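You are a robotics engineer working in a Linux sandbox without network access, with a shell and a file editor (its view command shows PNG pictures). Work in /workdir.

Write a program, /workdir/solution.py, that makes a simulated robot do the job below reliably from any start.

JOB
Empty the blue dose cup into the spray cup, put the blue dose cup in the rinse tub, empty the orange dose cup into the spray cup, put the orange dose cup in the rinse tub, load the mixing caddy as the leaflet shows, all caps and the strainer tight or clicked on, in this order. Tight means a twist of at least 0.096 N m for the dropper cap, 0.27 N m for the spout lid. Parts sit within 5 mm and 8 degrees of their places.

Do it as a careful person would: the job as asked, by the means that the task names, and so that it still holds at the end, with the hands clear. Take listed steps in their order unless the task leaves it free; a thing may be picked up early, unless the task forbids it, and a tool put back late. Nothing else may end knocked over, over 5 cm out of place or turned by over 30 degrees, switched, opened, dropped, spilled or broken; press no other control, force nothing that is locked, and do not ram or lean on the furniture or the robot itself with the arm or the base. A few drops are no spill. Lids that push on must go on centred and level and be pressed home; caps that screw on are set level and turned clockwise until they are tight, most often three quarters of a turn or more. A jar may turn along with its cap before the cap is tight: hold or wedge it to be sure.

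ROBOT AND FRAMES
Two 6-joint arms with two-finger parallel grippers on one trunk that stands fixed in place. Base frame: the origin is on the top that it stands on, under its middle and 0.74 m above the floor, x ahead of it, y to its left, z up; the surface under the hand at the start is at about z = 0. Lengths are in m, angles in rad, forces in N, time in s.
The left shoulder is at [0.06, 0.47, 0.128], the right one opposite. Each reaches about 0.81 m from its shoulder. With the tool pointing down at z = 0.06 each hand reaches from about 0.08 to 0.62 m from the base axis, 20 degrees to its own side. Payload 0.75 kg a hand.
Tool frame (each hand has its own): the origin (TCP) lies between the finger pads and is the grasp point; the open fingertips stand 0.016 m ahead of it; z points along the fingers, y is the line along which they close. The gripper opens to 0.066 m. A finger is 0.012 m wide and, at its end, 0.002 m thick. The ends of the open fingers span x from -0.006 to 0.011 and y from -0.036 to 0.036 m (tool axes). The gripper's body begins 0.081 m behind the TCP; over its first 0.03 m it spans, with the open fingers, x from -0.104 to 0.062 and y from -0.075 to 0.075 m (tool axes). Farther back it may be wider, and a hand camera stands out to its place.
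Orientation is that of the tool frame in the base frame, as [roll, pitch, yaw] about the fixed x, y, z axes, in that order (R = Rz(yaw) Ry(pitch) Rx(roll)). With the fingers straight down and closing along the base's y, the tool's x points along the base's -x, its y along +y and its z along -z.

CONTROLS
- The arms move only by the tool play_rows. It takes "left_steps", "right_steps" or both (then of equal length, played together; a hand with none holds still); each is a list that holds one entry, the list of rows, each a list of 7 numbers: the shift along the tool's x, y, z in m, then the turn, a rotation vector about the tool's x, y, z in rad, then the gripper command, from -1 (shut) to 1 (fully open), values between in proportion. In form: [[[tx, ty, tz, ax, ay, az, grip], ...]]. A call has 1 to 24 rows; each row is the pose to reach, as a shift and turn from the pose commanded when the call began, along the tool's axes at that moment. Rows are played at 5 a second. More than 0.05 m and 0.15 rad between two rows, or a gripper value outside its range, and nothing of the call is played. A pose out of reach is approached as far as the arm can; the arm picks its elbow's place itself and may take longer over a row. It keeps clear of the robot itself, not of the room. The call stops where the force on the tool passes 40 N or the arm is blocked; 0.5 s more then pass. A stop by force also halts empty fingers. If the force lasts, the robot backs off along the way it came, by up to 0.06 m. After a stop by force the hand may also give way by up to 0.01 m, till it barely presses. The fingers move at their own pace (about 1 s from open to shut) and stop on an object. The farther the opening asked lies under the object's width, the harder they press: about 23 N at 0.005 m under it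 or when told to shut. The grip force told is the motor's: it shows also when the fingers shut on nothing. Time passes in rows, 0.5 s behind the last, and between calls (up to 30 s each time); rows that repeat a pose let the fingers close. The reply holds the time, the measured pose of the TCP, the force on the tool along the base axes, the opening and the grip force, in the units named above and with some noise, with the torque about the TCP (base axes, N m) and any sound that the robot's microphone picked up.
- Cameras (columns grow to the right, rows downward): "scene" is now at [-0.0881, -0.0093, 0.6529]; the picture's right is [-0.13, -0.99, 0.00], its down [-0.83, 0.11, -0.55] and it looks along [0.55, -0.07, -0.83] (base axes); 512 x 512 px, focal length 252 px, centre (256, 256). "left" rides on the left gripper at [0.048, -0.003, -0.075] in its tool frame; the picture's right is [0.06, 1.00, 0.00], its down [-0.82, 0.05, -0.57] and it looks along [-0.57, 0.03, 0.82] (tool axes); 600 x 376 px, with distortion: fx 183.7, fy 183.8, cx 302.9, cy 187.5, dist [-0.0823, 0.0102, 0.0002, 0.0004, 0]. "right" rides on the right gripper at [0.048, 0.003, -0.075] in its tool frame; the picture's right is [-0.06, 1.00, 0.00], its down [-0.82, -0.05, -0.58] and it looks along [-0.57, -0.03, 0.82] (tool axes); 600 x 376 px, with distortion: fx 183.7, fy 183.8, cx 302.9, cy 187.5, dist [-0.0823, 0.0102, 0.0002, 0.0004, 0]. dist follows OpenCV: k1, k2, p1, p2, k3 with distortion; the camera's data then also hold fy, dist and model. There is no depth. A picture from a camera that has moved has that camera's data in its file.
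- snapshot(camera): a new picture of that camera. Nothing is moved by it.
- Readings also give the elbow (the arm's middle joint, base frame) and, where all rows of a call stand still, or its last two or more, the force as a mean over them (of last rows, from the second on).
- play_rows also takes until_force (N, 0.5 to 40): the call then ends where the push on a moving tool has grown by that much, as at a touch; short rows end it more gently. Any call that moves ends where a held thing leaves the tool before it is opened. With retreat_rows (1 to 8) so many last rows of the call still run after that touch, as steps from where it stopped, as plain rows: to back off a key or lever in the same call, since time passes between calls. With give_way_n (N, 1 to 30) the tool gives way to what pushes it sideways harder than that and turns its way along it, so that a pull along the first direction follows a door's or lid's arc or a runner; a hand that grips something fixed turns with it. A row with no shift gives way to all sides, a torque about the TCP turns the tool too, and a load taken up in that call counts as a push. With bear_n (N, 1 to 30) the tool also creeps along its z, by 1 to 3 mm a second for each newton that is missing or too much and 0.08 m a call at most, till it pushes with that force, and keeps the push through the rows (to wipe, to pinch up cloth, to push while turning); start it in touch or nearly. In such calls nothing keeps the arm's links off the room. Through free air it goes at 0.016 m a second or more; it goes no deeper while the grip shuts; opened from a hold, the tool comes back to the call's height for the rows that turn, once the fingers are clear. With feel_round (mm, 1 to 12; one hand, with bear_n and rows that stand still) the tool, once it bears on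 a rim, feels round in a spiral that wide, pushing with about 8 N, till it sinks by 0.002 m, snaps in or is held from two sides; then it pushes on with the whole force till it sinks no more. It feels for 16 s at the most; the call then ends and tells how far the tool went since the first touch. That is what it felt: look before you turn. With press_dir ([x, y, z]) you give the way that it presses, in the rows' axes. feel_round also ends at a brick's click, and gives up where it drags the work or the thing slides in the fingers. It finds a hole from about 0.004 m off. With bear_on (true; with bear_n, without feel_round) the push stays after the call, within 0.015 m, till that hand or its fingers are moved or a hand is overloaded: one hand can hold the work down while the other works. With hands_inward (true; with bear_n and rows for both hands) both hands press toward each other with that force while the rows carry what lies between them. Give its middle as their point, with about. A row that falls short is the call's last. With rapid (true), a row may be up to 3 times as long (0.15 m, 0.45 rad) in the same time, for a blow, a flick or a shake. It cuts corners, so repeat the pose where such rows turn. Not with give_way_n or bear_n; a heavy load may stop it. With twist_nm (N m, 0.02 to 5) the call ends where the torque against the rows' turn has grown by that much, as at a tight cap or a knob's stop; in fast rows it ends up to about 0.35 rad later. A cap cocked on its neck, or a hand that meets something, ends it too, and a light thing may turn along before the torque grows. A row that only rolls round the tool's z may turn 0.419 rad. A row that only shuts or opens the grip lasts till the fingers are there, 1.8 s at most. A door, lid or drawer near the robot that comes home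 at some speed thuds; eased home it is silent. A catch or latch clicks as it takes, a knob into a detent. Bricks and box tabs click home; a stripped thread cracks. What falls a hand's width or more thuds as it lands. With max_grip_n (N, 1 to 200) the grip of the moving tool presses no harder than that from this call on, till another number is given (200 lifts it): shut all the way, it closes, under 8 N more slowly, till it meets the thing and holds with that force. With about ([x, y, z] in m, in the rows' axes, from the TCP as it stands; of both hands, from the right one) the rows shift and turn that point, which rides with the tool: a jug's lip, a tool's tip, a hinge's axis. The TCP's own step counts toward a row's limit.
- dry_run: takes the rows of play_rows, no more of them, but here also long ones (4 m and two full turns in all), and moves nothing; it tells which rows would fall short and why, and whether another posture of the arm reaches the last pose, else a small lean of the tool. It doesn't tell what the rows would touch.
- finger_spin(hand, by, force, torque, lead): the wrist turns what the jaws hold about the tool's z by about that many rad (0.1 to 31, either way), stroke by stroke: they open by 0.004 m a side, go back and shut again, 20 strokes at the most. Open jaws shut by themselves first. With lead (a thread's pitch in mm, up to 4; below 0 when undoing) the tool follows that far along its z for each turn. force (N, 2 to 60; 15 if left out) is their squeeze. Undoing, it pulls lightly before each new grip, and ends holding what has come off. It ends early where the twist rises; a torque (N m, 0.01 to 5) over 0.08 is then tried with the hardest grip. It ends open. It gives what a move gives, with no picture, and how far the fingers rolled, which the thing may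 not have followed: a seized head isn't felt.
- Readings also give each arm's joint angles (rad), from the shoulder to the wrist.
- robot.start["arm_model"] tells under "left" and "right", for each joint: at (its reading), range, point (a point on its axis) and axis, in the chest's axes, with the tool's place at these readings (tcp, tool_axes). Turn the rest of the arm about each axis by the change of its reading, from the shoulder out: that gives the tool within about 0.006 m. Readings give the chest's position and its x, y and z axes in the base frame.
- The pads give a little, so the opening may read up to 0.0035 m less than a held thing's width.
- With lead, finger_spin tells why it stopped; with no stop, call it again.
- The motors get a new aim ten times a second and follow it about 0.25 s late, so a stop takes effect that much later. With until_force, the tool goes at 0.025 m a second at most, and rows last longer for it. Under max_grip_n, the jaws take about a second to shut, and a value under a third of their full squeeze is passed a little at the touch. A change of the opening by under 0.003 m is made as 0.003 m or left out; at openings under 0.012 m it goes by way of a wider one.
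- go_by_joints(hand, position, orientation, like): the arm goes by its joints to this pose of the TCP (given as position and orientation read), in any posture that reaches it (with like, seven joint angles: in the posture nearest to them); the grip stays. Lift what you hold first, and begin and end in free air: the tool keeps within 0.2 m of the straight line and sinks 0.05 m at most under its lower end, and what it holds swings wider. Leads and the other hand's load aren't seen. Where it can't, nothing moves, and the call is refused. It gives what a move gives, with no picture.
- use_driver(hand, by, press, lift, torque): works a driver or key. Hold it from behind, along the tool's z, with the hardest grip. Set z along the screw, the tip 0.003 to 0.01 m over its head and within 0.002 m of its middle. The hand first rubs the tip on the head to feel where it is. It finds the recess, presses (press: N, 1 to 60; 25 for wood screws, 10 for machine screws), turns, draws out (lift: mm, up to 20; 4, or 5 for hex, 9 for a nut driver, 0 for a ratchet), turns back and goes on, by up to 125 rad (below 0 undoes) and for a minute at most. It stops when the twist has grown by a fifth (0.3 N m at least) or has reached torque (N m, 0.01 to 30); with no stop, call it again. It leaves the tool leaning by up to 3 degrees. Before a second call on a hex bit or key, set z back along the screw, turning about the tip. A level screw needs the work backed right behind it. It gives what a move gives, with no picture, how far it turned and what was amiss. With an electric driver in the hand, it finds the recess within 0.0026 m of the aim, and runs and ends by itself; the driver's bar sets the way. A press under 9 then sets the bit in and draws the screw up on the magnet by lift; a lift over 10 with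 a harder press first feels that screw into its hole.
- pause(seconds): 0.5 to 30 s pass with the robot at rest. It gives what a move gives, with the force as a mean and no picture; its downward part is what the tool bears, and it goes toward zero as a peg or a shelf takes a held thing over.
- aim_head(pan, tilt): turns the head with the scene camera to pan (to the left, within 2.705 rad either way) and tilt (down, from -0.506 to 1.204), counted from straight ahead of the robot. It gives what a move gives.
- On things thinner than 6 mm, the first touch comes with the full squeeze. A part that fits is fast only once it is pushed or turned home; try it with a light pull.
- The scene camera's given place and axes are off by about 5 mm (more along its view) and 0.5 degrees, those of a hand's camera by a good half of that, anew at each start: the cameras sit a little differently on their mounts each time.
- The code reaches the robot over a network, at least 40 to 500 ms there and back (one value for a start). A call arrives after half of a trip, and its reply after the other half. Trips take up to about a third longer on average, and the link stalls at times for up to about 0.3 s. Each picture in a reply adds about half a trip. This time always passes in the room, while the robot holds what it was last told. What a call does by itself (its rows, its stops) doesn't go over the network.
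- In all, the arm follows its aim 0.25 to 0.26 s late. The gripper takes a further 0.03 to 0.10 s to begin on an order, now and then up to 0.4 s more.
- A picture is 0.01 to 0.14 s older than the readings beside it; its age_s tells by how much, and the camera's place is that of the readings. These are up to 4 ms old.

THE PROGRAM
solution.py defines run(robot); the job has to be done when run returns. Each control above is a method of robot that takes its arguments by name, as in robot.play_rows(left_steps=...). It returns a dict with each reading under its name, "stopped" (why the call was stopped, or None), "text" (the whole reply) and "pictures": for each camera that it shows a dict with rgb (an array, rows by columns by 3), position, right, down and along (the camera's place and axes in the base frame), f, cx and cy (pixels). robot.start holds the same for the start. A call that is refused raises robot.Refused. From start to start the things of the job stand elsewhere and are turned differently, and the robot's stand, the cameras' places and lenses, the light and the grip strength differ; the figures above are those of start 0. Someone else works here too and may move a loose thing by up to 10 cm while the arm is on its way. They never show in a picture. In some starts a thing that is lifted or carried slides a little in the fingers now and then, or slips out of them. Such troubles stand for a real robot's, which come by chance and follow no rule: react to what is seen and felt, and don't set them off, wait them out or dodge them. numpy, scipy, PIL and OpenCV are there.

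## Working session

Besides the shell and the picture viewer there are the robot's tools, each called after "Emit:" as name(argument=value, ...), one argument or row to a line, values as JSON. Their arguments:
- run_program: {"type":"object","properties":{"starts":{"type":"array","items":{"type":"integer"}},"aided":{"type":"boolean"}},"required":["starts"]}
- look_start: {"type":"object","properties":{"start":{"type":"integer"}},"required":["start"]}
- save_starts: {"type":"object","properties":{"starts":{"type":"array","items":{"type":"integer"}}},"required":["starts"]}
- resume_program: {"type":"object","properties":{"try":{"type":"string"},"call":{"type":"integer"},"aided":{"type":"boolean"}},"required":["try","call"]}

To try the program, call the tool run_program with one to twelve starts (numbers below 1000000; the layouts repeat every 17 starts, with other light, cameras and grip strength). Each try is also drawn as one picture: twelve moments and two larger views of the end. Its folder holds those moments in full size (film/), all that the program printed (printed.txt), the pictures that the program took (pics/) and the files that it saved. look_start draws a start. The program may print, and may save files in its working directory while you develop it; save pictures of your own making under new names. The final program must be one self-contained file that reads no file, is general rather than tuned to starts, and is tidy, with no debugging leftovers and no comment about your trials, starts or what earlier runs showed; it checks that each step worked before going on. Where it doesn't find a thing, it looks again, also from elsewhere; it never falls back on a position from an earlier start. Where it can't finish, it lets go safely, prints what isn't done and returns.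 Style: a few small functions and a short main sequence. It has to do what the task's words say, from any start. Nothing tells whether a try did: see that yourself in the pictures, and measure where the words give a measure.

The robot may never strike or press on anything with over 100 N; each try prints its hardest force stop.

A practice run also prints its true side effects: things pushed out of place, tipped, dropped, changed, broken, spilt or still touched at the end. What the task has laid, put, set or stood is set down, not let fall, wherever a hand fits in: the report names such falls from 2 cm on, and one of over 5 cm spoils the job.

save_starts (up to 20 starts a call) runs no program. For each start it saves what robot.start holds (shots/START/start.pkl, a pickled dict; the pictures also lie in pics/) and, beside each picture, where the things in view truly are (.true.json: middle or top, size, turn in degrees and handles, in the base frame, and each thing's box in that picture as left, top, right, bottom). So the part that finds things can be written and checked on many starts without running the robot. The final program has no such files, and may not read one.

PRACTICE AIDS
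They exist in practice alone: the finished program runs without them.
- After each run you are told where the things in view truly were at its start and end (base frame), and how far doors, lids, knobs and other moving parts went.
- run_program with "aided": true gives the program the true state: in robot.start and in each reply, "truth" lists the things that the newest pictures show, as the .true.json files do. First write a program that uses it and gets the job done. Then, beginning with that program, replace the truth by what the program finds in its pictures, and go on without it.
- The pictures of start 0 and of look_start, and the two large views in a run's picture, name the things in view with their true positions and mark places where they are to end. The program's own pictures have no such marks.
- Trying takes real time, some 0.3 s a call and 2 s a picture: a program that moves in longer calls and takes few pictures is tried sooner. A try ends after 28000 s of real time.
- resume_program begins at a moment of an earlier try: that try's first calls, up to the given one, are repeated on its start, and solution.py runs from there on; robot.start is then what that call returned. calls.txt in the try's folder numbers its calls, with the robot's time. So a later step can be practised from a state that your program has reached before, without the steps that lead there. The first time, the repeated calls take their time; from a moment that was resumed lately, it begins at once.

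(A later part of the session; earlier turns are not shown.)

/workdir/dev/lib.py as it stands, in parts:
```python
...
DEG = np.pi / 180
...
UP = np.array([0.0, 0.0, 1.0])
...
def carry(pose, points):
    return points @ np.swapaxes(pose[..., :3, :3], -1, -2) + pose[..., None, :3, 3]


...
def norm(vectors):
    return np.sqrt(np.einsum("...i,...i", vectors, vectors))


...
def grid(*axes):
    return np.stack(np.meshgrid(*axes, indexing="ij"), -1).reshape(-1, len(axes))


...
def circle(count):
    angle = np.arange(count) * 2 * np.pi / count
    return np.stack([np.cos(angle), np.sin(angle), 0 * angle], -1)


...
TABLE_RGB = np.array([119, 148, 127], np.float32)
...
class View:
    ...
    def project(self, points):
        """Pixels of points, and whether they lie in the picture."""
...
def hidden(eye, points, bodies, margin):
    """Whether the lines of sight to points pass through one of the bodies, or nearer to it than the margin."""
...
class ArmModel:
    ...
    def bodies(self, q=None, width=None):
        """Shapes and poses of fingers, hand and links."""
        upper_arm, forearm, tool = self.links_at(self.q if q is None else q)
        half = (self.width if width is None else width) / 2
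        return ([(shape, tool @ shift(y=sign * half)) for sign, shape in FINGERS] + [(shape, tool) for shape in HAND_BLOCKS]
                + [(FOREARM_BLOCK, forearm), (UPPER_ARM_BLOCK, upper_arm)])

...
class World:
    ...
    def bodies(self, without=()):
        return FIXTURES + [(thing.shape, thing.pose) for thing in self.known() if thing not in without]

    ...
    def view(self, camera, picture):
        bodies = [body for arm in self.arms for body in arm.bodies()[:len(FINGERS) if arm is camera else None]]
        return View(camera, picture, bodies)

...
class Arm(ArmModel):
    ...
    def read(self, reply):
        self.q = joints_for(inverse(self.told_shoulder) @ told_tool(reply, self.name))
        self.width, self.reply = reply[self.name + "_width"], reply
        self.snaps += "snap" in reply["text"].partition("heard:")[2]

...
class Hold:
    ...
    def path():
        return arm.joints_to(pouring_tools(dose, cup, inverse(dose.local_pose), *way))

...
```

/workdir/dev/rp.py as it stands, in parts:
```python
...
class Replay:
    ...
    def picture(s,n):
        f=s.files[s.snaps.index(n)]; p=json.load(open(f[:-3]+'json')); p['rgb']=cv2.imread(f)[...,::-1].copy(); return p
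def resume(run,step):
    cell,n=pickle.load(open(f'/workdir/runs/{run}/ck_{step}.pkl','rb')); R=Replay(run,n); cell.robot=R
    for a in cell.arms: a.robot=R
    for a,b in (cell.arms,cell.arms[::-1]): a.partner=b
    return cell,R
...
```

View /tmp/a.png

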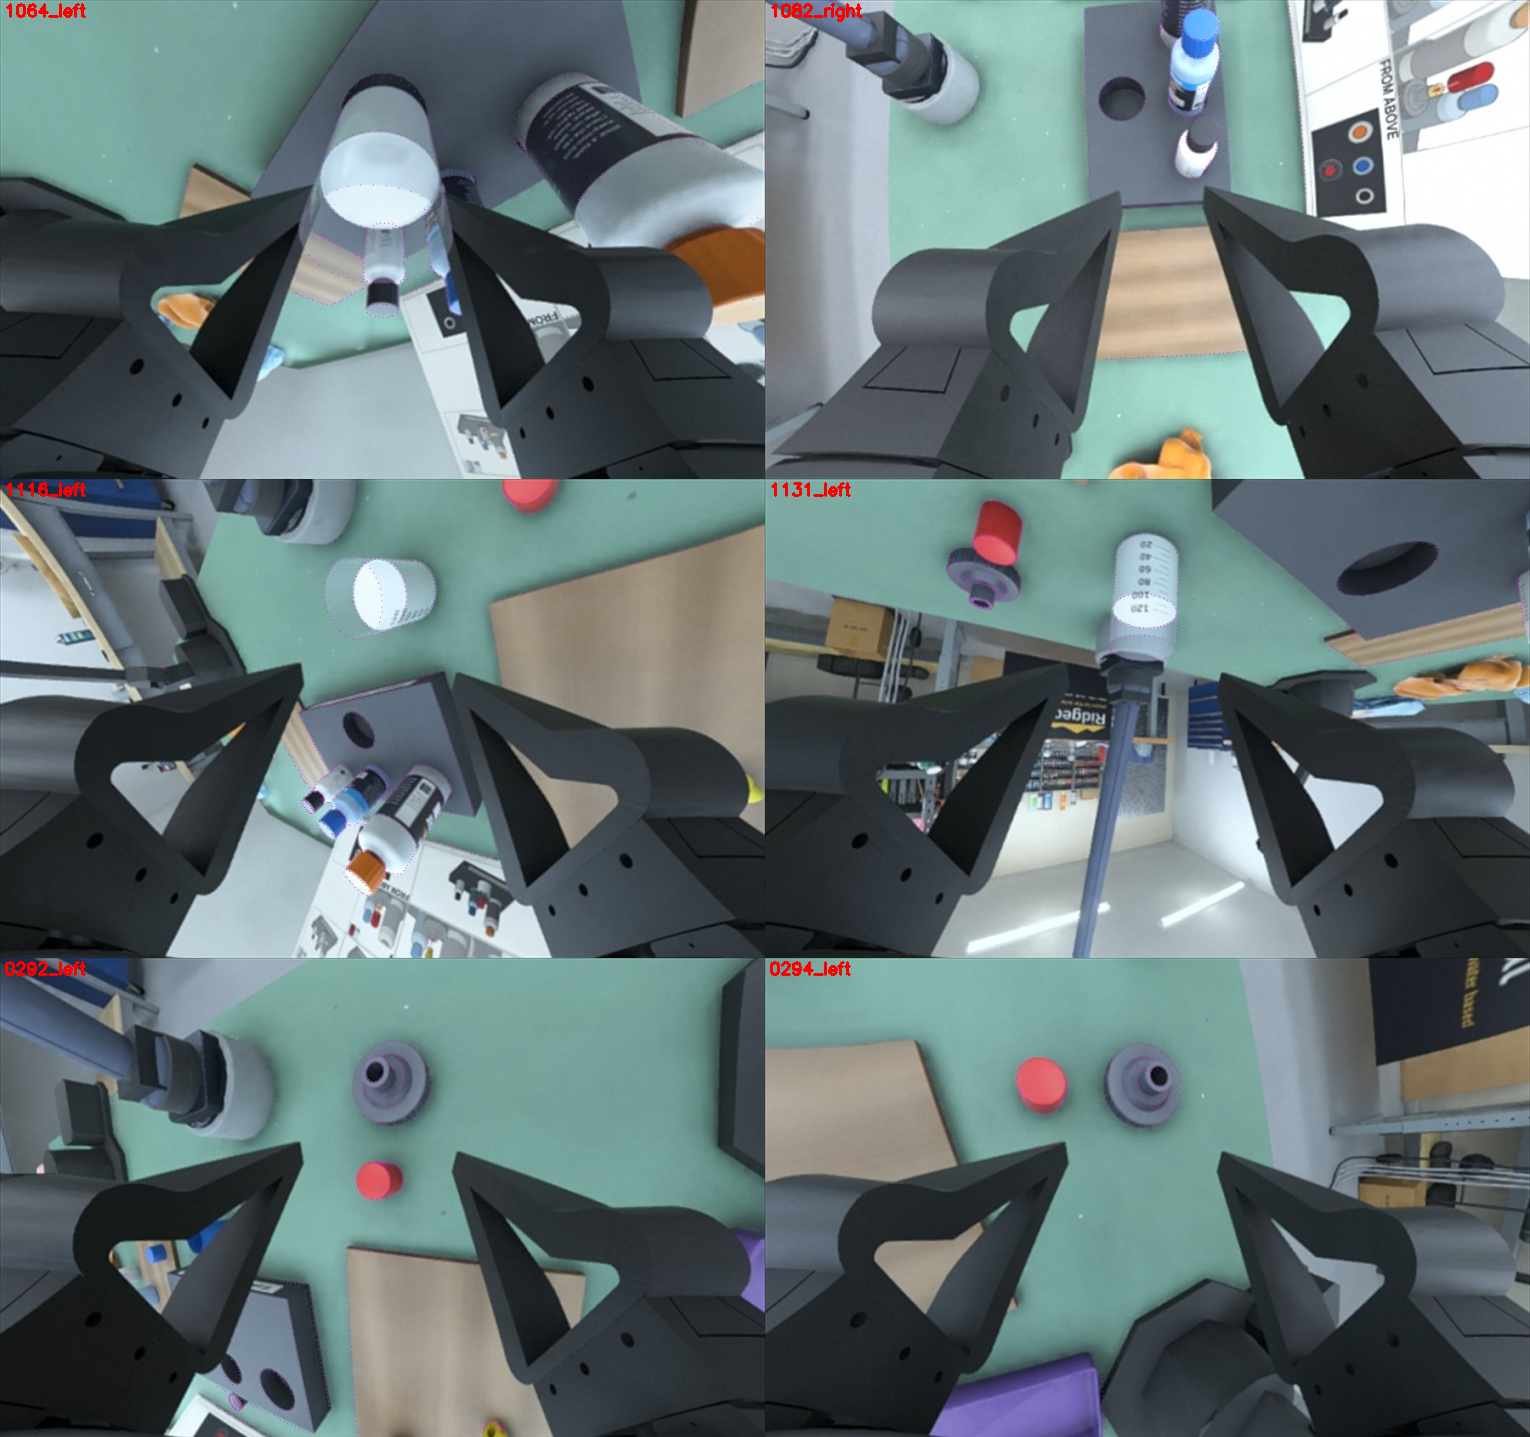

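```bash
cd /workdir; ls src; cat src/p3*.py
```

```text
p1_geometry.py
p2_shapes.py
p2b_things.py
p3_vision.py
p4_world.py
p5_motion.py
p6_looking.py
p7_handling.py
p8_closing.py
p9_job.py


# ---------------------------------------------------------------- pictures

TABLE_RGB = np.array([119, 148, 127], np.float32)
# Ranges of hue, saturation and brightness, in the light that gives the table TABLE_RGB.
PALETTE = (
    (TABLE, (-170, -120), (0.045, 0.14), (-0.9, 0.4)),
    (GROUND, (-170, -120), (0.05, 0.14), (-0.8, 0.4)),
    (GROUND, (-65, -25), (0.06, 0.16), (-0.6, 0.4)),
    (WOOD, (-65, -25), (0.045, 0.14), (-1.3, 0.35)),
    (BLACK, (-360, 360), (-1, 0.045), (-9, -0.35)),
    (BLACK, (-360, 360), (-1, 0.11), (-9, -0.95)),
    (GREY, (-360, 360), (-1, 0.042), (-9, 0.2)),
    (GREY, (-360, 360), (-1, 0.11), (-9, -0.95)),
    (SLATE, (-360, 360), (-1, 0.035), (-0.55, 0.0)),
    (WHITE, (-360, 360), (-1, 0.045), (-0.12, 9)),
    (ORANGE, (-62, -20), (0.165, 1), (-9, 9)),
    (BLUE, (98, 142), (0.115, 1), (-9, 0.5)),
    (BLUE, (95, 155), (0.06, 1), (-9, -0.5)),
    (SKY, (100, 170), (0.025, 0.22), (-0.45, 9)),
    (YELLOW, (-108, -66), (0.12, 1), (-0.9, 9)),
    (RED, (-14, 14), (0.16, 1), (-9, 9)),
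    (PURPLE, (42, 88), (0.07, 1), (-9, 0.4)),
)
# The same colours under sheen or in glaring light, where they count only against a background that is none of these.
PALE_PALETTE = (
    (ORANGE, (-95, -15), (0.06, 1), (-9, 9)),
    (BLUE, (92, 155), (0.04, 1), (-9, 0.5)),
    (SKY, (-360, 360), (-1, 0.045), (0.1, 9)),
    (YELLOW, (-112, -62), (0.06, 1), (0.2, 9)),
    (RED, (-20, 20), (0.07, 1), (-9, 9)),
    (PURPLE, (35, 92), (0.035, 1), (-9, 9)),
)


@lru_cache
def colour_table(pale=False):
    """How surely each shade is each colour, from 0 to 1."""
    red, green, blue = grid(*[np.arange(80) * 4.0 + 2] * 3).T
    total = red + green + blue + 30
    features = (np.arctan2(blue - green, red - green) / DEG, np.hypot(blue - green, red - green) / total,
                np.log(total / (TABLE_RGB.sum() + 30)))
    table = np.zeros((len(total), OTHER + 1), np.float32)
    for colour, *ranges in PALETTE + PALE_PALETTE * pale:
        inside = [np.clip(0.5 + np.minimum(value - low, high - value) / blur, 0, 1)
                  for value, (low, high), blur in zip(features, ranges, (12, 0.025, 0.2))]
        table[:, colour] = np.maximum(table[:, colour], np.prod(inside, 0))
    return table


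def shade_of(rgb, gain):
    """The colour table's row for each pixel; where bright light has clipped the red of a warm colour, it is guessed."""
    red, green, blue = np.moveaxis(rgb.astype(np.float32), -1, 0)
    red = red + np.maximum(green - blue, 0) * ((red > 248) & (red - green > 0.4 * (green - blue)))
    red, green, blue = (np.clip(channel * factor / 4, 0, 79).astype(np.int32) for channel, factor in zip((red, green, blue), gain))
    return (red * 80 + green) * 80 + blue


def told_camera(picture):
    axes = Rotation.from_matrix(np.stack([picture["right"], picture["down"], picture["along"]], -1))
    return pose_of(picture["position"], axes.as_matrix())


class View:
    """A picture with the camera that took it and the robot's parts as they stood."""

    def __init__(self, camera, picture, robot_bodies):
        self.camera, self.rgb, self.robot_bodies = camera, picture["rgb"], robot_bodies
        self.setting = camera.setting(told_camera(picture))
        self.focal = np.array([picture["f"], picture.get("fy", picture["f"])])
        self.centre = np.array([picture["cx"], picture["cy"]]) - 0.5
        self.lens = picture.get("dist", np.zeros(5))
        pixels = self.rgb[::2, ::2].reshape(-1, 3).astype(np.float32)
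        table = pixels[(pixels[:, 1] > 1.15 * pixels[:, 0]) & (pixels[:, 1] > 1.08 * pixels[:, 2]) & (pixels[:, 1] > 50)]
        if len(table) > 1500:
            camera.gain = TABLE_RGB / np.median(table, 0)
        self.gain, self.shades = camera.gain, shade_of(self.rgb, camera.gain)
        self.refresh()

    def refresh(self):
        self.pose = self.camera.camera_at(self.setting)
        self.eye = self.pose[:3, 3]

    def twists(self):
        return self.camera.belief.twists(self.camera.slot, lambda errors: self.camera.camera_at(self.setting, errors))

    def project(self, points):
        """Pixels of points, and whether they lie in the picture."""
        x, y, depth = (self.pose[:3, :3].T @ (points - self.eye).reshape(-1, 3).T).reshape(3, *points.shape[:-1])
        x, y = x / np.maximum(depth, 1e-3), y / np.maximum(depth, 1e-3)
        (k1, k2, p1, p2), square = self.lens[:4], x * x + y * y
        scale = 1 + square * (k1 + k2 * square) + 2 * (p2 * x + p1 * y)
        column = (x * scale + square * p2) * self.focal[0] + self.centre[0]
        row = (y * scale + square * p1) * self.focal[1] + self.centre[1]
        inside = (column > 3) & (row > 3) & (column < self.rgb.shape[1] - 4) & (row < self.rgb.shape[0] - 4) & (square < 5)
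        return np.stack([column, row], -1).clip(-100, 1000), inside

    def shades_at(self, points):
        pixels, inside = self.project(points)
        cells = (pixels * inside[..., None] + 0.5).astype(int)
        return self.shades[cells[..., 1], cells[..., 0]], inside

    def brightness(self, points):
        pixels = self.project(points)[0][None].astype(np.float32)
        return np.median(cv2.remap(self.rgb, pixels, None, cv2.INTER_LINEAR).sum(-1))

    def strips(self, pixels, normals, offsets):
        """The colours along a line across each outline point."""
        lines = pixels[:, None] + offsets[:, None] * normals[:, None]
        image, sideways = self.rgb.astype(np.float32), normals[:, None, ::-1] * (1, -1)
        return sum(cv2.remap(image, (lines + k * sideways).astype(np.float32), None, cv2.INTER_CUBIC, borderMode=cv2.BORDER_REPLICATE)
                   for k in (-1, 0, 1)) / 3


def hidden(eye, points, bodies, margin):
    """Whether the lines of sight to points pass through one of the bodies, or nearer to it than the margin."""
    length, rays = norm(points - eye), unit(points - eye)
    blocked = np.zeros(len(points), bool)
    for shape, pose in bodies:
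        middle = pose[:3, :3] @ shape.opaque.middle + pose[:3, 3] - eye
        nearest = rays @ middle
        half = np.sqrt(np.maximum((shape.opaque.reach + margin) ** 2 - middle @ middle + nearest ** 2, 0))
        start, end = np.maximum(nearest - half, 0), np.minimum(nearest + half, length - 2 * MM)
        near = np.nonzero((start < end) & ~blocked)[0]
        if not len(near):
            continue
        way = np.linspace(start[near], end[near], 24, axis=-1)
        distance = shape.opaque.distance(carry(inverse(pose), eye + way[..., None] * rays[near, None]))
        blocked[near] = (distance < np.minimum(0.1 * (length[near, None] - way) - 0.8 * MM, margin)).any(-1)
    return blocked


def find_edges(view, outline, pixels, normals, reach):
    """For each outline point: how far out along its normal the fitting edge lies, and how sure that is."""
    offsets = np.arange(-np.ceil(reach.max()) - 4, np.ceil(reach.max()) + 4.1, 0.5)
    strips = view.strips(pixels, normals, offsets)
    strength = 2 * norm(gaussian_filter1d(strips * view.gain, 1.2, axis=1, order=1))
    shades = shade_of(strips, view.gain)
    sure, pale = (colour_table(pale)[shades, outline["inner"][:, None]] for pale in (False, True))
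    inner = gaussian_filter1d([sure, pale / 2], 1)
    before, behind = np.roll(inner, 4, -1), np.roll(inner, -4, -1)
    clear, crease = (outline["inner"] == CLEAR)[:, None], (outline["inner"] == outline["outer"])[:, None]
    fine = np.clip((5 - reach[:, None]) / 2.5, 0, 1)
    colours = np.where(crease, 0, (before - behind).max(0, initial=0)) + fine * np.where(clear, 0.5, 0.08 + 0.3 * before[0])
    peak = (strength >= np.roll(strength, 1, 1)) & (strength >= np.roll(strength, -1, 1)) & (np.abs(offsets) <= reach[:, None])
    sureness = peak * np.clip((strength - 2) / 6, 0, 1) * colours
    merit = sureness * np.sqrt(np.minimum(strength, 25)) * np.exp(-(offsets / reach[:, None]) ** 2)
    rows, best = np.arange(len(merit)), merit.argmax(1).clip(1, len(offsets) - 2)
    left, middle, right = (strength[rows, best + k] for k in (-1, 0, 1))
    between = np.clip((left - right) / np.minimum(left - 2 * middle + right, -1e-6), -1, 1)
    return offsets[best] + 0.25 * between, np.minimum(sureness[rows, best], 1)


@lru_cache(None)
def sketch(shape, direction):
    """Pairs of points just inside and outside a shape's outline, and its colour there, from a rough direction."""
    eye = shape.middle + 0.4 * unit(np.array(direction) + 0.01)
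    outline = shape.outline(eye)
    outline = outline[(outline["inner"] != outline["outer"]) & (outline["inner"] != CLEAR)]
    outline = outline[~hidden(eye, outline["point"], [(shape, np.eye(4))], -0.5 * MM)]
    outline = outline[np.linspace(0, len(outline) - 1, min(len(outline), int(24 + 400 * shape.reach))).astype(int)]
    sight = unit(outline["point"] - eye)
    across = unit(np.cross(outline["tangent"], sight))
    across *= np.sign((across * outline["outward"]).sum(-1, keepdims=True)) * np.clip(shape.reach / 5, 3 * MM, 4.5 * MM)
    return np.stack([outline["point"] - across, outline["point"] + across], 1), outline["inner"]


def resemblance(view, shape, poses):
    """How well a picture shows a shape at each of many poses, 1 at best; the more poses, the fewer points."""
    stride = 1 + min(len(poses) // 700, 3)
    poses = shape.facing(poses, view.eye)
    eyes = carry(inverse(poses), view.eye[None])[:, 0]
    directions = np.round(4 * unit(eyes - shape.middle)).astype(int)
    groups, scores = directions @ (100, 10, 1), np.zeros(len(poses))
    for group in np.unique(groups):
        members = groups == group
        direction = directions[members.argmax()]
        pairs, colours = (values[::stride] for values in sketch(shape, tuple(direction)))
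        shades, inside = view.shades_at(carry(poses[members], pairs.swapaxes(0, 1)[:, None]))
        inner, outer = colour_table()[shades, colours]
        ground_inside, ground_outside = colour_table()[shades, np.where(colours == WOOD, TABLE, GROUND)]
        votes = inner * (1 - 0.85 * outer) + 0.45 * (1 - inner) * ((1 - ground_inside) * ground_outside - ground_inside)
        pale_inner, pale_outer = colour_table(True)[shades, colours]
        votes += pale_inner * (1 - pale_outer) * np.maximum(0.8 - votes, 0)
        scores[members] = (inside.all(0) * votes).sum(-1) / np.maximum(inside.all(0).sum(-1), 0.6 * len(colours))
    return scores
```

```bash
cd /workdir; sed -n 198,296p src/p4_world.py; grep -n "caddy\|spout lid" src/p2b_things.py; cat dev/dv.py | head -50
```

```text
    def twists(self):
        """How its pose, and the level of a liquid in it, move with each error."""
        twists, carrier = np.zeros((7, len(self.belief.mean))), self.holder or self.base
        if carrier:
            twists[:6] = carrier.twists()[:6]
        twists[:6, self.slot[:6]], twists[6, self.slot[6]] = adjoint(self.pose), 1
        return twists

    def placed(self, outline):
        """Outline points in the base frame, with a liquid's surface level."""
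        pose, points = self.pose, outline["point"].copy()
        rise = self.belief.mean[self.slot[6]] - points[:, :2] @ pose[2, :2] / max(pose[2, 2], 0.5)
        points[:, 2] += outline["liquid"] * rise
        return carry(pose, points)


class World:
    """All things, and the ways to correct and find them in pictures."""

    def __init__(self, belief, arms):
        self.belief, self.arms, self.head = belief, arms, Head(belief)
        self.unseen_height, self.whim, self.random = 0.17, 0.0, np.random.default_rng(0)
        self.things = {name: Thing(belief, name) for name in (*FLATS, *PARTS)}

    def __getitem__(self, name):
        return self.things[name]

    def known(self, names=None):
        return [thing for name, thing in self.things.items() if thing.known and (names is None or name in names)]

    def load_of(self, arm):
        return next((thing for thing in self.known() if thing.holder is arm), None)

    def whims(self, *shape):
        """Random extra costs, so that what has failed is not tried again in just the same way."""
        return self.whim * self.random.random(shape)

    def bodies(self, without=()):
        return FIXTURES + [(thing.shape, thing.pose) for thing in self.known() if thing not in without]

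    def obstacles(self, thing):
        """What stands in a thing's way on the table."""
        return [body for body in self.bodies([thing]) if body[0].height > 0.01]

    def view(self, camera, picture):
        bodies = [body for arm in self.arms for body in arm.bodies()[:len(FINGERS) if arm is camera else None]]
        return View(camera, picture, bodies)

    def visible_outline(self, view, thing):
        pose = thing.pose
        outline = thing.shape.outline(carry(inverse(pose), view.eye[None])[0])
        pixels, inside = view.project(carry(pose, outline["point"]))
        spacing = np.clip(view.focal[0] * thing.shape.reach / norm(thing.middle - view.eye) / 15, 0.7, 3)
        outline = outline[inside][np.unique((pixels[inside] / spacing).round() @ (1, 2000), return_index=True)[1]]
        outline = outline[~hidden(view.eye, carry(pose, outline["point"]), [(thing.shape, pose)], -0.5 * MM)]
        return outline[~hidden(view.eye, thing.placed(outline), view.robot_bodies + self.bodies([thing]), 1.5 * MM)]

    def measure(self, view, thing, outline, camera_twists, zoom, blur):
        """Finds the edges near a thing's outline, and how they would move with its pose against the camera."""
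        points, rotation = thing.placed(outline), thing.pose[:3, :3]
        pixels = view.project(points)[0]
        slopes = np.stack([view.project(points + 1e-5 * axis)[0] - pixels for axis in np.eye(3)], -1) / 1e-5
        tangents, outward = ((slopes @ (outline[field] @ rotation.T)[..., None])[..., 0] for field in ("tangent", "outward"))
        normals = unit(tangents)[:, ::-1] * (1, -1)
        normals *= np.where((normals * outward).sum(-1, keepdims=True) < 0, -1, 1)
        pulls = (normals[:, None] @ slopes)[:, 0]
        rows = np.c_[pulls, np.cross(points, pulls), outline["liquid"] * (pulls @ rotation[:, 2])]
        twists = thing.twists() - np.pad(camera_twists, ((0, 1), (0, 0)))
        frame = np.pad(adjoint(shift(*thing.middle)), (0, 1))
        floor = frame @ np.diag(np.r_[spread(blur, blur, *[0.1 * MM / thing.shape.reach + 2 * blur] * 2), 0] ** 2) @ frame.T
        doubt = np.sqrt(np.abs(((rows @ (twists @ self.belief.covariance @ twists.T + floor)) * rows).sum(-1)))
        reach = np.maximum(np.minimum(1.5 + 2.5 * doubt, 28) * zoom, 2)
        return Sighting(rows, twists, floor, reach, *find_edges(view, outline, pixels, normals, reach))

    def rough_fit(self, view, things, slot):
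        """The errors in a slot, drawn from the belief, that make things resemble a picture best."""
        random, covariance = np.random.default_rng(0), self.belief.covariance[np.ix_(slot, slot)]
        twists = {thing: (thing.twists()[:6] - view.twists())[:, slot] for thing in things}
        leaders = np.zeros((30, len(slot)))
        for scatter in (1, 0.4, 0.2, 0.1):
            jitter = random.multivariate_normal(0 * leaders[0], covariance, (22, len(leaders)), check_valid="ignore")
            draws = (leaders + scatter * jitter).reshape(-1, len(slot))
            ratings = sum(resemblance(view, thing.shape, nudge(draws @ twist.T) @ thing.pose) for thing, twist in twists.items())
            leaders = draws[np.argsort(-ratings)[np.arange(30) // 3]]
        return self.belief.mean[slot] + leaders[0]

    def correct(self, view, things, keep_robot=False, vague_slot=None):
        """Fits the belief to the outlines of things in a picture; gives for each the share that was found."""
        belief, prior, zoom, settled = self.belief, self.belief.mean.copy(), 1.0, 0
        view.refresh()
        if vague_slot is not None:
            belief.mean[vague_slot], zoom = self.rough_fit(view, things, vague_slot), 0.4
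            view.refresh()
        camera_twists, blur = (0 * view.twists(), 1.2 * MM) if keep_robot else (view.twists(), 0.15 * MM)
        for round_number in range(12):
            if round_number % 2 == 0:
                outlines = {thing: self.visible_outline(view, thing) for thing in things}
            sightings = {thing: self.measure(view, thing, outline, camera_twists, zoom, blur)
                         for thing, outline in outlines.items() if len(outline) >= 10}
29:    "caddy": Block(*levels(160, 250, 0, 32), SLATE, BLACK, tuple(HOLES.values())),
42:    "spout lid": Lathe((0, 0, 0, GREY), (29.9, 0, 0.5, GREY), (29.9, 13.8, 1, GREY), (20, 13.8, 0, GREY), (16, 20, 0, GREY),
53:           "spray cup": Thread("spout lid", 6 * MM, 10.5 * MM, 0.31)}
70:FLOOR_HEIGHTS = {"caddy": 0.032, "cup board": 0.008, "bottle board": 0.008, "rinse tub": 0.004}
73:                "rinse tub": ((False, np.arange(-90, 90, 6) * DEG),), "spout lid": STANDING_OR_LYING[:1]}
# dev helpers on top of lib
import pickle,json,time,sys
sys.path.insert(0,'/workdir/dev')
import lib
from lib import *
np.set_printoptions(precision=4,suppress=True,linewidth=200)
def tile(ims,n,path):
    h,w=max(i.shape[0] for i in ims),max(i.shape[1] for i in ims); W=np.zeros((h*((len(ims)+n-1)//n),w*n,3),np.uint8)
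    for j,im in enumerate(ims): W[j//n*h:j//n*h+im.shape[0],j%n*w:j%n*w+im.shape[1]]=im
    cv2.imwrite(path,W[...,::-1])
def readq(arm,r):
    arm.q=JOINT_SIGNS[arm.name]*np.array(r[arm.name+'_joint angles'])[[0,1,3,4,5,6]]; arm.width=r[arm.name+'_width']
def new_world():
    b=Belief(); arms=[ArmModel(b,n) for n in('left','right')]; arms[0].partner,arms[1].partner=arms[::-1]; return World(b,arms)
def overlay(w,view,s=1,robot=False,crop=None):
    A=np.array([[s,0,(s-1)/2],[0,s,(s-1)/2]],float); size=(int(view.rgb.shape[1]*s),int(view.rgb.shape[0]*s))
    if crop is not None:
        c=view.project(crop[0])[0]; s=crop[2]/(2*crop[1]*view.focal[0]/norm(crop[0]-view.eye)); A=np.array([[s,0,crop[2]/2-s*c[0]],[0,s,crop[2]/2-s*c[1]]]); size=(crop[2],crop[2])
    im=cv2.warpAffine(view.rgb,A,size,flags=cv2.INTER_CUBIC)
    def dots(P,c):
        uv,ok=view.project(P)
        for u in (uv[ok]@A[:,:2].T+A[:,2]).round().astype(int):
            if 0<=u[0]<size[0] and 0<=u[1]<size[1]: im[u[1]:u[1]+1+(s>2.5),u[0]:u[0]+1+(s>2.5)]=c
    for t in w.known(): dots(t.placed(w.visible_outline(view,t)),(255,0,255))
    if robot:
        for sh,p in view.robot_bodies+FIXTURES: dots(carry(p,sh.skin),(255,255,0))
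    return im
def truth_name(t):
    n=t['name'].replace(' dropper','').replace('paint strainer','strainer').replace('mixing ','').replace(' inside','')
    if n=='dropper cap': n={29:'orange cap',27:'blue cap',25:'black cap'}[round(t['size'][0]*1000)]
    return n
def truths(s):
    T={}
    for c in('scene','left','right'):
        for t in json.load(open(f'/workdir/shots/{s%17}/pics/000_{c}.true.json'))['things']: T.setdefault(truth_name(t),t)
    return T
if not hasattr(lib,'look_over'): lib.look_over=None
```

```bash
cd /workdir/dev; export OMP_NUM_THREADS=1; nproc; cat > x9.py <<'E'
from rp import *
from multiprocessing import Pool
def feats(rgb,gain):
    r,g,b=(rgb*gain).T; t=r+g+b+30
    return np.arctan2(b-g,r-g)/DEG,np.hypot(b-g,r-g)/t,np.log(t/(TABLE_RGB.sum()+30))
def one(run):
    try: cell,R=resume(run,0)
    except Exception: return []
    w=cell.world; out=[]
    for n in R.snaps:
        if n>R.n: break
        cam=R.log[n][1]['camera']; c={'scene':w.head,'left':w.arms[0],'right':w.arms[1]}[cam]
        for a in w.arms:
            if a.name+'_position' in R.log[n-1][2]: a.read(R.log[n-1][2])
        v=w.view(c,R.picture(n))
        for name,pts in (('caddy',np.c_[grid(np.linspace(-.07,0,6),[-.11,-.09,-.06,.06,.09,.11]),np.full(36,.032)]),('spout lid',.024*circle(24)+UP*.0138)):
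            t=w[name]
            if not t.known or t.doubted: continue
            P=carry(t.pose,pts); px,ok=v.project(P); ok&=~hidden(v.eye,P,v.robot_bodies+w.bodies([t]),.003)
            if ok.sum()>8 and v.eye[2]>.1 and (name=='caddy' or norm(v.eye-t.middle)<.3):
                q=px[ok].round().astype(int); rgb=np.median(v.rgb[q[:,1],q[:,0]],0)
                out.append((run,cam,n,name,*rgb,*v.gain,*feats(rgb,v.gain)))
    return out
if __name__=='__main__':
    runs=[os.path.basename(d) for d in sorted(glob.glob('/workdir/runs/04[12348]_start*'))]
    with Pool(6) as p: D=sum(p.map(one,runs),[])
    pickle.dump(D,open('x9.pkl','wb'))
    import collections
    G=collections.defaultdict(list)
    for d in D: G[d[0],d[1],d[3]].append(d[4:])
    rows=[(k,np.median(v,0),np.max(v,0),np.min(v,0)) for k,v in G.items()]
    for name in ('caddy','spout lid'):
        rs=sorted((r for r in rows if r[0][2]==name),key=lambda r:-r[1][7])
        print(name,len(rs),'sat pct',np.percentile([r[1][7] for r in rs],[5,50,90,99]),'bright',np.percentile([r[1][8] for r in rs],[1,5,50,95,99]))
        for k,m,hi,lo in rs[:10]: print(' ',k[:2],'rgb',m[:3],'gain',m[3:6].round(2),'hue %.0f sat %.3f (max %.3f) bright %.2f (%.2f..%.2f)'%(m[6],m[7],hi[7],m[8],lo[8],hi[8]))
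E
timeout 560 python3 x9.py
```

```text
1multiprocessing.pool.RemoteTraceback: 
"""
Traceback (most recent call last):
  File "/workdir/dev/x9.py", line 15, in one
    v=w.view(c,R.picture(n))
  File "/workdir/dev/lib.py", line 843, in view
    bodies = [body for arm in self.arms for body in arm.bodies()[:len(FINGERS) if arm is camera else None]]
                                                    ~~~~~~~~~~^^
  File "/workdir/dev/lib.py", line 711, in bodies
    upper_arm, forearm, tool = self.links_at(self.q if q is None else q)
                               ~~~~~~~~~~~~~^^^^^^^^^^^^^^^^^^^^^^^^^^^^
  File "/workdir/dev/lib.py", line 685, in links_at
    tool = displaced(shoulder @ tool, errors[..., self.REST]) @ shift(y=errors[..., self.JAWS])
                                                                        ~~~~~~^^^^^^^^^^^^^^^^
IndexError: index 30 is out of bounds for axis 0 with size 30
"""

The above exception was the direct cause of the following exception:

Traceback (most recent call last):
  File "/workdir/dev/x9.py", line 26, in <module>
    with Pool(6) as p: D=sum(p.map(one,runs),[])
                             ~~~~~^^^^^^^^^^
IndexError: index 30 is out of bounds for axis 0 with size 30
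```

```bash
cd /workdir; ls; ls dev src bak | head -100; wc -l src/*.py solution.py; cat dev/x9.py
```

```text
bak
dev
pics
runs
shots
solution.py
src
start0
view
bak:
lib_042.py
lib_043.py
lib_044.py
solution_045.py
src_033
src_035
src_036
src_037
src_041
src_042
src_043
src_044

dev:
D.pkl
P0.pkl
W0.pkl
X.pkl
__pycache__
a1.py
a2.py
a3.py
a4.py
a5.py
a6.py
a7.py
b1.py
b2.py
b3.py
b4.py
b5.py
bs1.py
bs2.py
bs3.py
bs4.py
build.py
c1.py
c2.py
c3.py
c4.py
c5.py
cad0.py
cands.pkl
cap1.py
cfg.json
ck.py
d1.py
d2.py
d3.py
d4.py
dv.py
e1.py
e10.py
e11.py
e12.py
e2.py
e3.py
e4.py
e5.py
e6.py
e7.py
e8.py
e9.py
ed.py
edit1.py
edit2.py
edit3.py
endv.py
exp_tw.py
f1.py
full.py
g1.py
g2.py
g3.py
h1.py
kin0.py
l1.py
l10.py
l2.py
l3.py
l4.py
l5.py
l6.py
l7.py
l8.py
l9.py
lay.py
leaf.pkl
lg.sh
lib.py
lint.py
m1.py
m2.py
m3.py
m4.py
mask_left.npy
mask_right.npy
mock.py
pal.pkl
   153 src/p1_geometry.py
   187 src/p2_shapes.py
    73 src/p2b_things.py
   187 src/p3_vision.py
   508 src/p4_world.py
   240 src/p5_motion.py
   187 src/p6_looking.py
   484 src/p7_handling.py
   185 src/p8_closing.py
   115 src/p9_job.py
  2321 solution.py
  4640 total
from rp import *
from multiprocessing import Pool
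def feats(rgb,gain):
    r,g,b=(rgb*gain).T; t=r+g+b+30
    return np.arctan2(b-g,r-g)/DEG,np.hypot(b-g,r-g)/t,np.log(t/(TABLE_RGB.sum()+30))
def one(run):
    try: cell,R=resume(run,0)
    except Exception: return []
    w=cell.world; out=[]
    for n in R.snaps:
        if n>R.n: break
        cam=R.log[n][1]['camera']; c={'scene':w.head,'left':w.arms[0],'right':w.arms[1]}[cam]
        for a in w.arms:
            if a.name+'_position' in R.log[n-1][2]: a.read(R.log[n-1][2])
        v=w.view(c,R.picture(n))
        for name,pts in (('caddy',np.c_[grid(np.linspace(-.07,0,6),[-.11,-.09,-.06,.06,.09,.11]),np.full(36,.032)]),('spout lid',.024*circle(24)+UP*.0138)):
            t=w[name]
            if not t.known or t.doubted: continue
            P=carry(t.pose,pts); px,ok=v.project(P); ok&=~hidden(v.eye,P,v.robot_bodies+w.bodies([t]),.003)
            if ok.sum()>8 and v.eye[2]>.1 and (name=='caddy' or norm(v.eye-t.middle)<.3):
                q=px[ok].round().astype(int); rgb=np.median(v.rgb[q[:,1],q[:,0]],0)
                out.append((run,cam,n,name,*rgb,*v.gain,*feats(rgb,v.gain)))
    return out
if __name__=='__main__':
    runs=[os.path.basename(d) for d in sorted(glob.glob('/workdir/runs/04[12348]_start*'))]
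    with Pool(6) as p: D=sum(p.map(one,runs),[])
    pickle.dump(D,open('x9.pkl','wb'))
    import collections
    G=collections.defaultdict(list)
    for d in D: G[d[0],d[1],d[3]].append(d[4:])
    rows=[(k,np.median(v,0),np.max(v,0),np.min(v,0)) for k,v in G.items()]
    for name in ('caddy','spout lid'):
        rs=sorted((r for r in rows if r[0][2]==name),key=lambda r:-r[1][7])
        print(name,len(rs),'sat pct',np.percentile([r[1][7] for r in rs],[5,50,90,99]),'bright',np.percentile([r[1][8] for r in rs],[1,5,50,95,99]))
        for k,m,hi,lo in rs[:10]: print(' ',k[:2],'rgb',m[:3],'gain',m[3:6].round(2),'hue %.0f sat %.3f (max %.3f) bright %.2f (%.2f..%.2f)'%(m[6],m[7],hi[7],m[8],lo[8],hi[8]))
```

```bash
cd /workdir; cat src/p3_vision.py
```

```text
# ---------------------------------------------------------------- pictures

TABLE_RGB = np.array([119, 148, 127], np.float32)
# Ranges of hue, saturation and brightness, in the light that gives the table TABLE_RGB.
PALETTE = (
    (TABLE, (-170, -120), (0.045, 0.14), (-0.9, 0.4)),
    (GROUND, (-170, -120), (0.05, 0.14), (-0.8, 0.4)),
    (GROUND, (-65, -25), (0.06, 0.16), (-0.6, 0.4)),
    (WOOD, (-65, -25), (0.045, 0.14), (-1.3, 0.35)),
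    (BLACK, (-360, 360), (-1, 0.045), (-9, -0.35)),
    (BLACK, (-360, 360), (-1, 0.11), (-9, -0.95)),
    (GREY, (-360, 360), (-1, 0.042), (-9, 0.2)),
    (GREY, (-360, 360), (-1, 0.11), (-9, -0.95)),
    (SLATE, (-360, 360), (-1, 0.035), (-0.55, 0.0)),
    (WHITE, (-360, 360), (-1, 0.045), (-0.12, 9)),
    (ORANGE, (-62, -20), (0.165, 1), (-9, 9)),
    (BLUE, (98, 142), (0.115, 1), (-9, 0.5)),
    (BLUE, (95, 155), (0.06, 1), (-9, -0.5)),
    (SKY, (100, 170), (0.025, 0.22), (-0.45, 9)),
    (YELLOW, (-108, -66), (0.12, 1), (-0.9, 9)),
    (RED, (-14, 14), (0.16, 1), (-9, 9)),
    (PURPLE, (42, 88), (0.07, 1), (-9, 0.4)),
)
# The same colours under sheen or in glaring light, where they count only against a background that is none of these.
PALE_PALETTE = (
    (ORANGE, (-95, -15), (0.06, 1), (-9, 9)),
    (BLUE, (92, 155), (0.04, 1), (-9, 0.5)),
    (SKY, (-360, 360), (-1, 0.045), (0.1, 9)),
    (YELLOW, (-112, -62), (0.06, 1), (0.2, 9)),
    (RED, (-20, 20), (0.07, 1), (-9, 9)),
    (PURPLE, (35, 92), (0.035, 1), (-9, 9)),
)


@lru_cache
def colour_table(pale=False):
    """How surely each shade is each colour, from 0 to 1."""
    red, green, blue = grid(*[np.arange(80) * 4.0 + 2] * 3).T
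    total = red + green + blue + 30
    features = (np.arctan2(blue - green, red - green) / DEG, np.hypot(blue - green, red - green) / total,
                np.log(total / (TABLE_RGB.sum() + 30)))
    table = np.zeros((len(total), OTHER + 1), np.float32)
    for colour, *ranges in PALETTE + PALE_PALETTE * pale:
        inside = [np.clip(0.5 + np.minimum(value - low, high - value) / blur, 0, 1)
                  for value, (low, high), blur in zip(features, ranges, (12, 0.025, 0.2))]
        table[:, colour] = np.maximum(table[:, colour], np.prod(inside, 0))
    return table


def shade_of(rgb, gain):
    """The colour table's row for each pixel; where bright light has clipped the red of a warm colour, it is guessed."""
    red, green, blue = np.moveaxis(rgb.astype(np.float32), -1, 0)
    red = red + np.maximum(green - blue, 0) * ((red > 248) & (red - green > 0.4 * (green - blue)))
    red, green, blue = (np.clip(channel * factor / 4, 0, 79).astype(np.int32) for channel, factor in zip((red, green, blue), gain))
    return (red * 80 + green) * 80 + blue


def told_camera(picture):
    axes = Rotation.from_matrix(np.stack([picture["right"], picture["down"], picture["along"]], -1))
    return pose_of(picture["position"], axes.as_matrix())


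class View:
    """A picture with the camera that took it and the robot's parts as they stood."""

    def __init__(self, camera, picture, robot_bodies):
        self.camera, self.rgb, self.robot_bodies = camera, picture["rgb"], robot_bodies
        self.setting = camera.setting(told_camera(picture))
        self.focal = np.array([picture["f"], picture.get("fy", picture["f"])])
        self.centre = np.array([picture["cx"], picture["cy"]]) - 0.5
        self.lens = picture.get("dist", np.zeros(5))
        pixels = self.rgb[::2, ::2].reshape(-1, 3).astype(np.float32)
        table = pixels[(pixels[:, 1] > 1.15 * pixels[:, 0]) & (pixels[:, 1] > 1.08 * pixels[:, 2]) & (pixels[:, 1] > 50)]
        if len(table) > 1500:
            camera.gain = TABLE_RGB / np.median(table, 0)
        self.gain, self.shades = camera.gain, shade_of(self.rgb, camera.gain)
        self.refresh()

    def refresh(self):
        self.pose = self.camera.camera_at(self.setting)
        self.eye = self.pose[:3, 3]

    def twists(self):
        return self.camera.belief.twists(self.camera.slot, lambda errors: self.camera.camera_at(self.setting, errors))

    def project(self, points):
        """Pixels of points, and whether they lie in the picture."""
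        x, y, depth = (self.pose[:3, :3].T @ (points - self.eye).reshape(-1, 3).T).reshape(3, *points.shape[:-1])
        x, y = x / np.maximum(depth, 1e-3), y / np.maximum(depth, 1e-3)
        (k1, k2, p1, p2), square = self.lens[:4], x * x + y * y
        scale = 1 + square * (k1 + k2 * square) + 2 * (p2 * x + p1 * y)
        column = (x * scale + square * p2) * self.focal[0] + self.centre[0]
        row = (y * scale + square * p1) * self.focal[1] + self.centre[1]
        inside = (column > 3) & (row > 3) & (column < self.rgb.shape[1] - 4) & (row < self.rgb.shape[0] - 4) & (square < 5)
        return np.stack([column, row], -1).clip(-100, 1000), inside

    def shades_at(self, points):
        pixels, inside = self.project(points)
        cells = (pixels * inside[..., None] + 0.5).astype(int)
        return self.shades[cells[..., 1], cells[..., 0]], inside

    def brightness(self, points):
        pixels = self.project(points)[0][None].astype(np.float32)
        return np.median(cv2.remap(self.rgb, pixels, None, cv2.INTER_LINEAR).sum(-1))

    def strips(self, pixels, normals, offsets):
        """The colours along a line across each outline point."""
        lines = pixels[:, None] + offsets[:, None] * normals[:, None]
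        image, sideways = self.rgb.astype(np.float32), normals[:, None, ::-1] * (1, -1)
        return sum(cv2.remap(image, (lines + k * sideways).astype(np.float32), None, cv2.INTER_CUBIC, borderMode=cv2.BORDER_REPLICATE)
                   for k in (-1, 0, 1)) / 3


def hidden(eye, points, bodies, margin):
    """Whether the lines of sight to points pass through one of the bodies, or nearer to it than the margin."""
    length, rays = norm(points - eye), unit(points - eye)
    blocked = np.zeros(len(points), bool)
    for shape, pose in bodies:
        middle = pose[:3, :3] @ shape.opaque.middle + pose[:3, 3] - eye
        nearest = rays @ middle
        half = np.sqrt(np.maximum((shape.opaque.reach + margin) ** 2 - middle @ middle + nearest ** 2, 0))
        start, end = np.maximum(nearest - half, 0), np.minimum(nearest + half, length - 2 * MM)
        near = np.nonzero((start < end) & ~blocked)[0]
        if not len(near):
            continue
        way = np.linspace(start[near], end[near], 24, axis=-1)
        distance = shape.opaque.distance(carry(inverse(pose), eye + way[..., None] * rays[near, None]))
        blocked[near] = (distance < np.minimum(0.1 * (length[near, None] - way) - 0.8 * MM, margin)).any(-1)
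    return blocked


def find_edges(view, outline, pixels, normals, reach):
    """For each outline point: how far out along its normal the fitting edge lies, and how sure that is."""
    offsets = np.arange(-np.ceil(reach.max()) - 4, np.ceil(reach.max()) + 4.1, 0.5)
    strips = view.strips(pixels, normals, offsets)
    strength = 2 * norm(gaussian_filter1d(strips * view.gain, 1.2, axis=1, order=1))
    shades = shade_of(strips, view.gain)
    sure, pale = (colour_table(pale)[shades, outline["inner"][:, None]] for pale in (False, True))
    inner = gaussian_filter1d([sure, pale / 2], 1)
    before, behind = np.roll(inner, 4, -1), np.roll(inner, -4, -1)
    clear, crease = (outline["inner"] == CLEAR)[:, None], (outline["inner"] == outline["outer"])[:, None]
    fine = np.clip((5 - reach[:, None]) / 2.5, 0, 1)
    colours = np.where(crease, 0, (before - behind).max(0, initial=0)) + fine * np.where(clear, 0.5, 0.08 + 0.3 * before[0])
    peak = (strength >= np.roll(strength, 1, 1)) & (strength >= np.roll(strength, -1, 1)) & (np.abs(offsets) <= reach[:, None])
    sureness = peak * np.clip((strength - 2) / 6, 0, 1) * colours
    merit = sureness * np.sqrt(np.minimum(strength, 25)) * np.exp(-(offsets / reach[:, None]) ** 2)
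    rows, best = np.arange(len(merit)), merit.argmax(1).clip(1, len(offsets) - 2)
    left, middle, right = (strength[rows, best + k] for k in (-1, 0, 1))
    between = np.clip((left - right) / np.minimum(left - 2 * middle + right, -1e-6), -1, 1)
    return offsets[best] + 0.25 * between, np.minimum(sureness[rows, best], 1)


@lru_cache(None)
def sketch(shape, direction):
    """Pairs of points just inside and outside a shape's outline, and its colour there, from a rough direction."""
    eye = shape.middle + 0.4 * unit(np.array(direction) + 0.01)
    outline = shape.outline(eye)
    outline = outline[(outline["inner"] != outline["outer"]) & (outline["inner"] != CLEAR)]
    outline = outline[~hidden(eye, outline["point"], [(shape, np.eye(4))], -0.5 * MM)]
    outline = outline[np.linspace(0, len(outline) - 1, min(len(outline), int(24 + 400 * shape.reach))).astype(int)]
    sight = unit(outline["point"] - eye)
    across = unit(np.cross(outline["tangent"], sight))
    across *= np.sign((across * outline["outward"]).sum(-1, keepdims=True)) * np.clip(shape.reach / 5, 3 * MM, 4.5 * MM)
    return np.stack([outline["point"] - across, outline["point"] + across], 1), outline["inner"]


def resemblance(view, shape, poses):
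    """How well a picture shows a shape at each of many poses, 1 at best; the more poses, the fewer points."""
    stride = 1 + min(len(poses) // 700, 3)
    poses = shape.facing(poses, view.eye)
    eyes = carry(inverse(poses), view.eye[None])[:, 0]
    directions = np.round(4 * unit(eyes - shape.middle)).astype(int)
    groups, scores = directions @ (100, 10, 1), np.zeros(len(poses))
    for group in np.unique(groups):
        members = groups == group
        direction = directions[members.argmax()]
        pairs, colours = (values[::stride] for values in sketch(shape, tuple(direction)))
        shades, inside = view.shades_at(carry(poses[members], pairs.swapaxes(0, 1)[:, None]))
        inner, outer = colour_table()[shades, colours]
        ground_inside, ground_outside = colour_table()[shades, np.where(colours == WOOD, TABLE, GROUND)]
        votes = inner * (1 - 0.85 * outer) + 0.45 * (1 - inner) * ((1 - ground_inside) * ground_outside - ground_inside)
        pale_inner, pale_outer = colour_table(True)[shades, colours]
        votes += pale_inner * (1 - pale_outer) * np.maximum(0.8 - votes, 0)
        scores[members] = (inside.all(0) * votes).sum(-1) / np.maximum(inside.all(0).sum(-1), 0.6 * len(colours))
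    return scores
```

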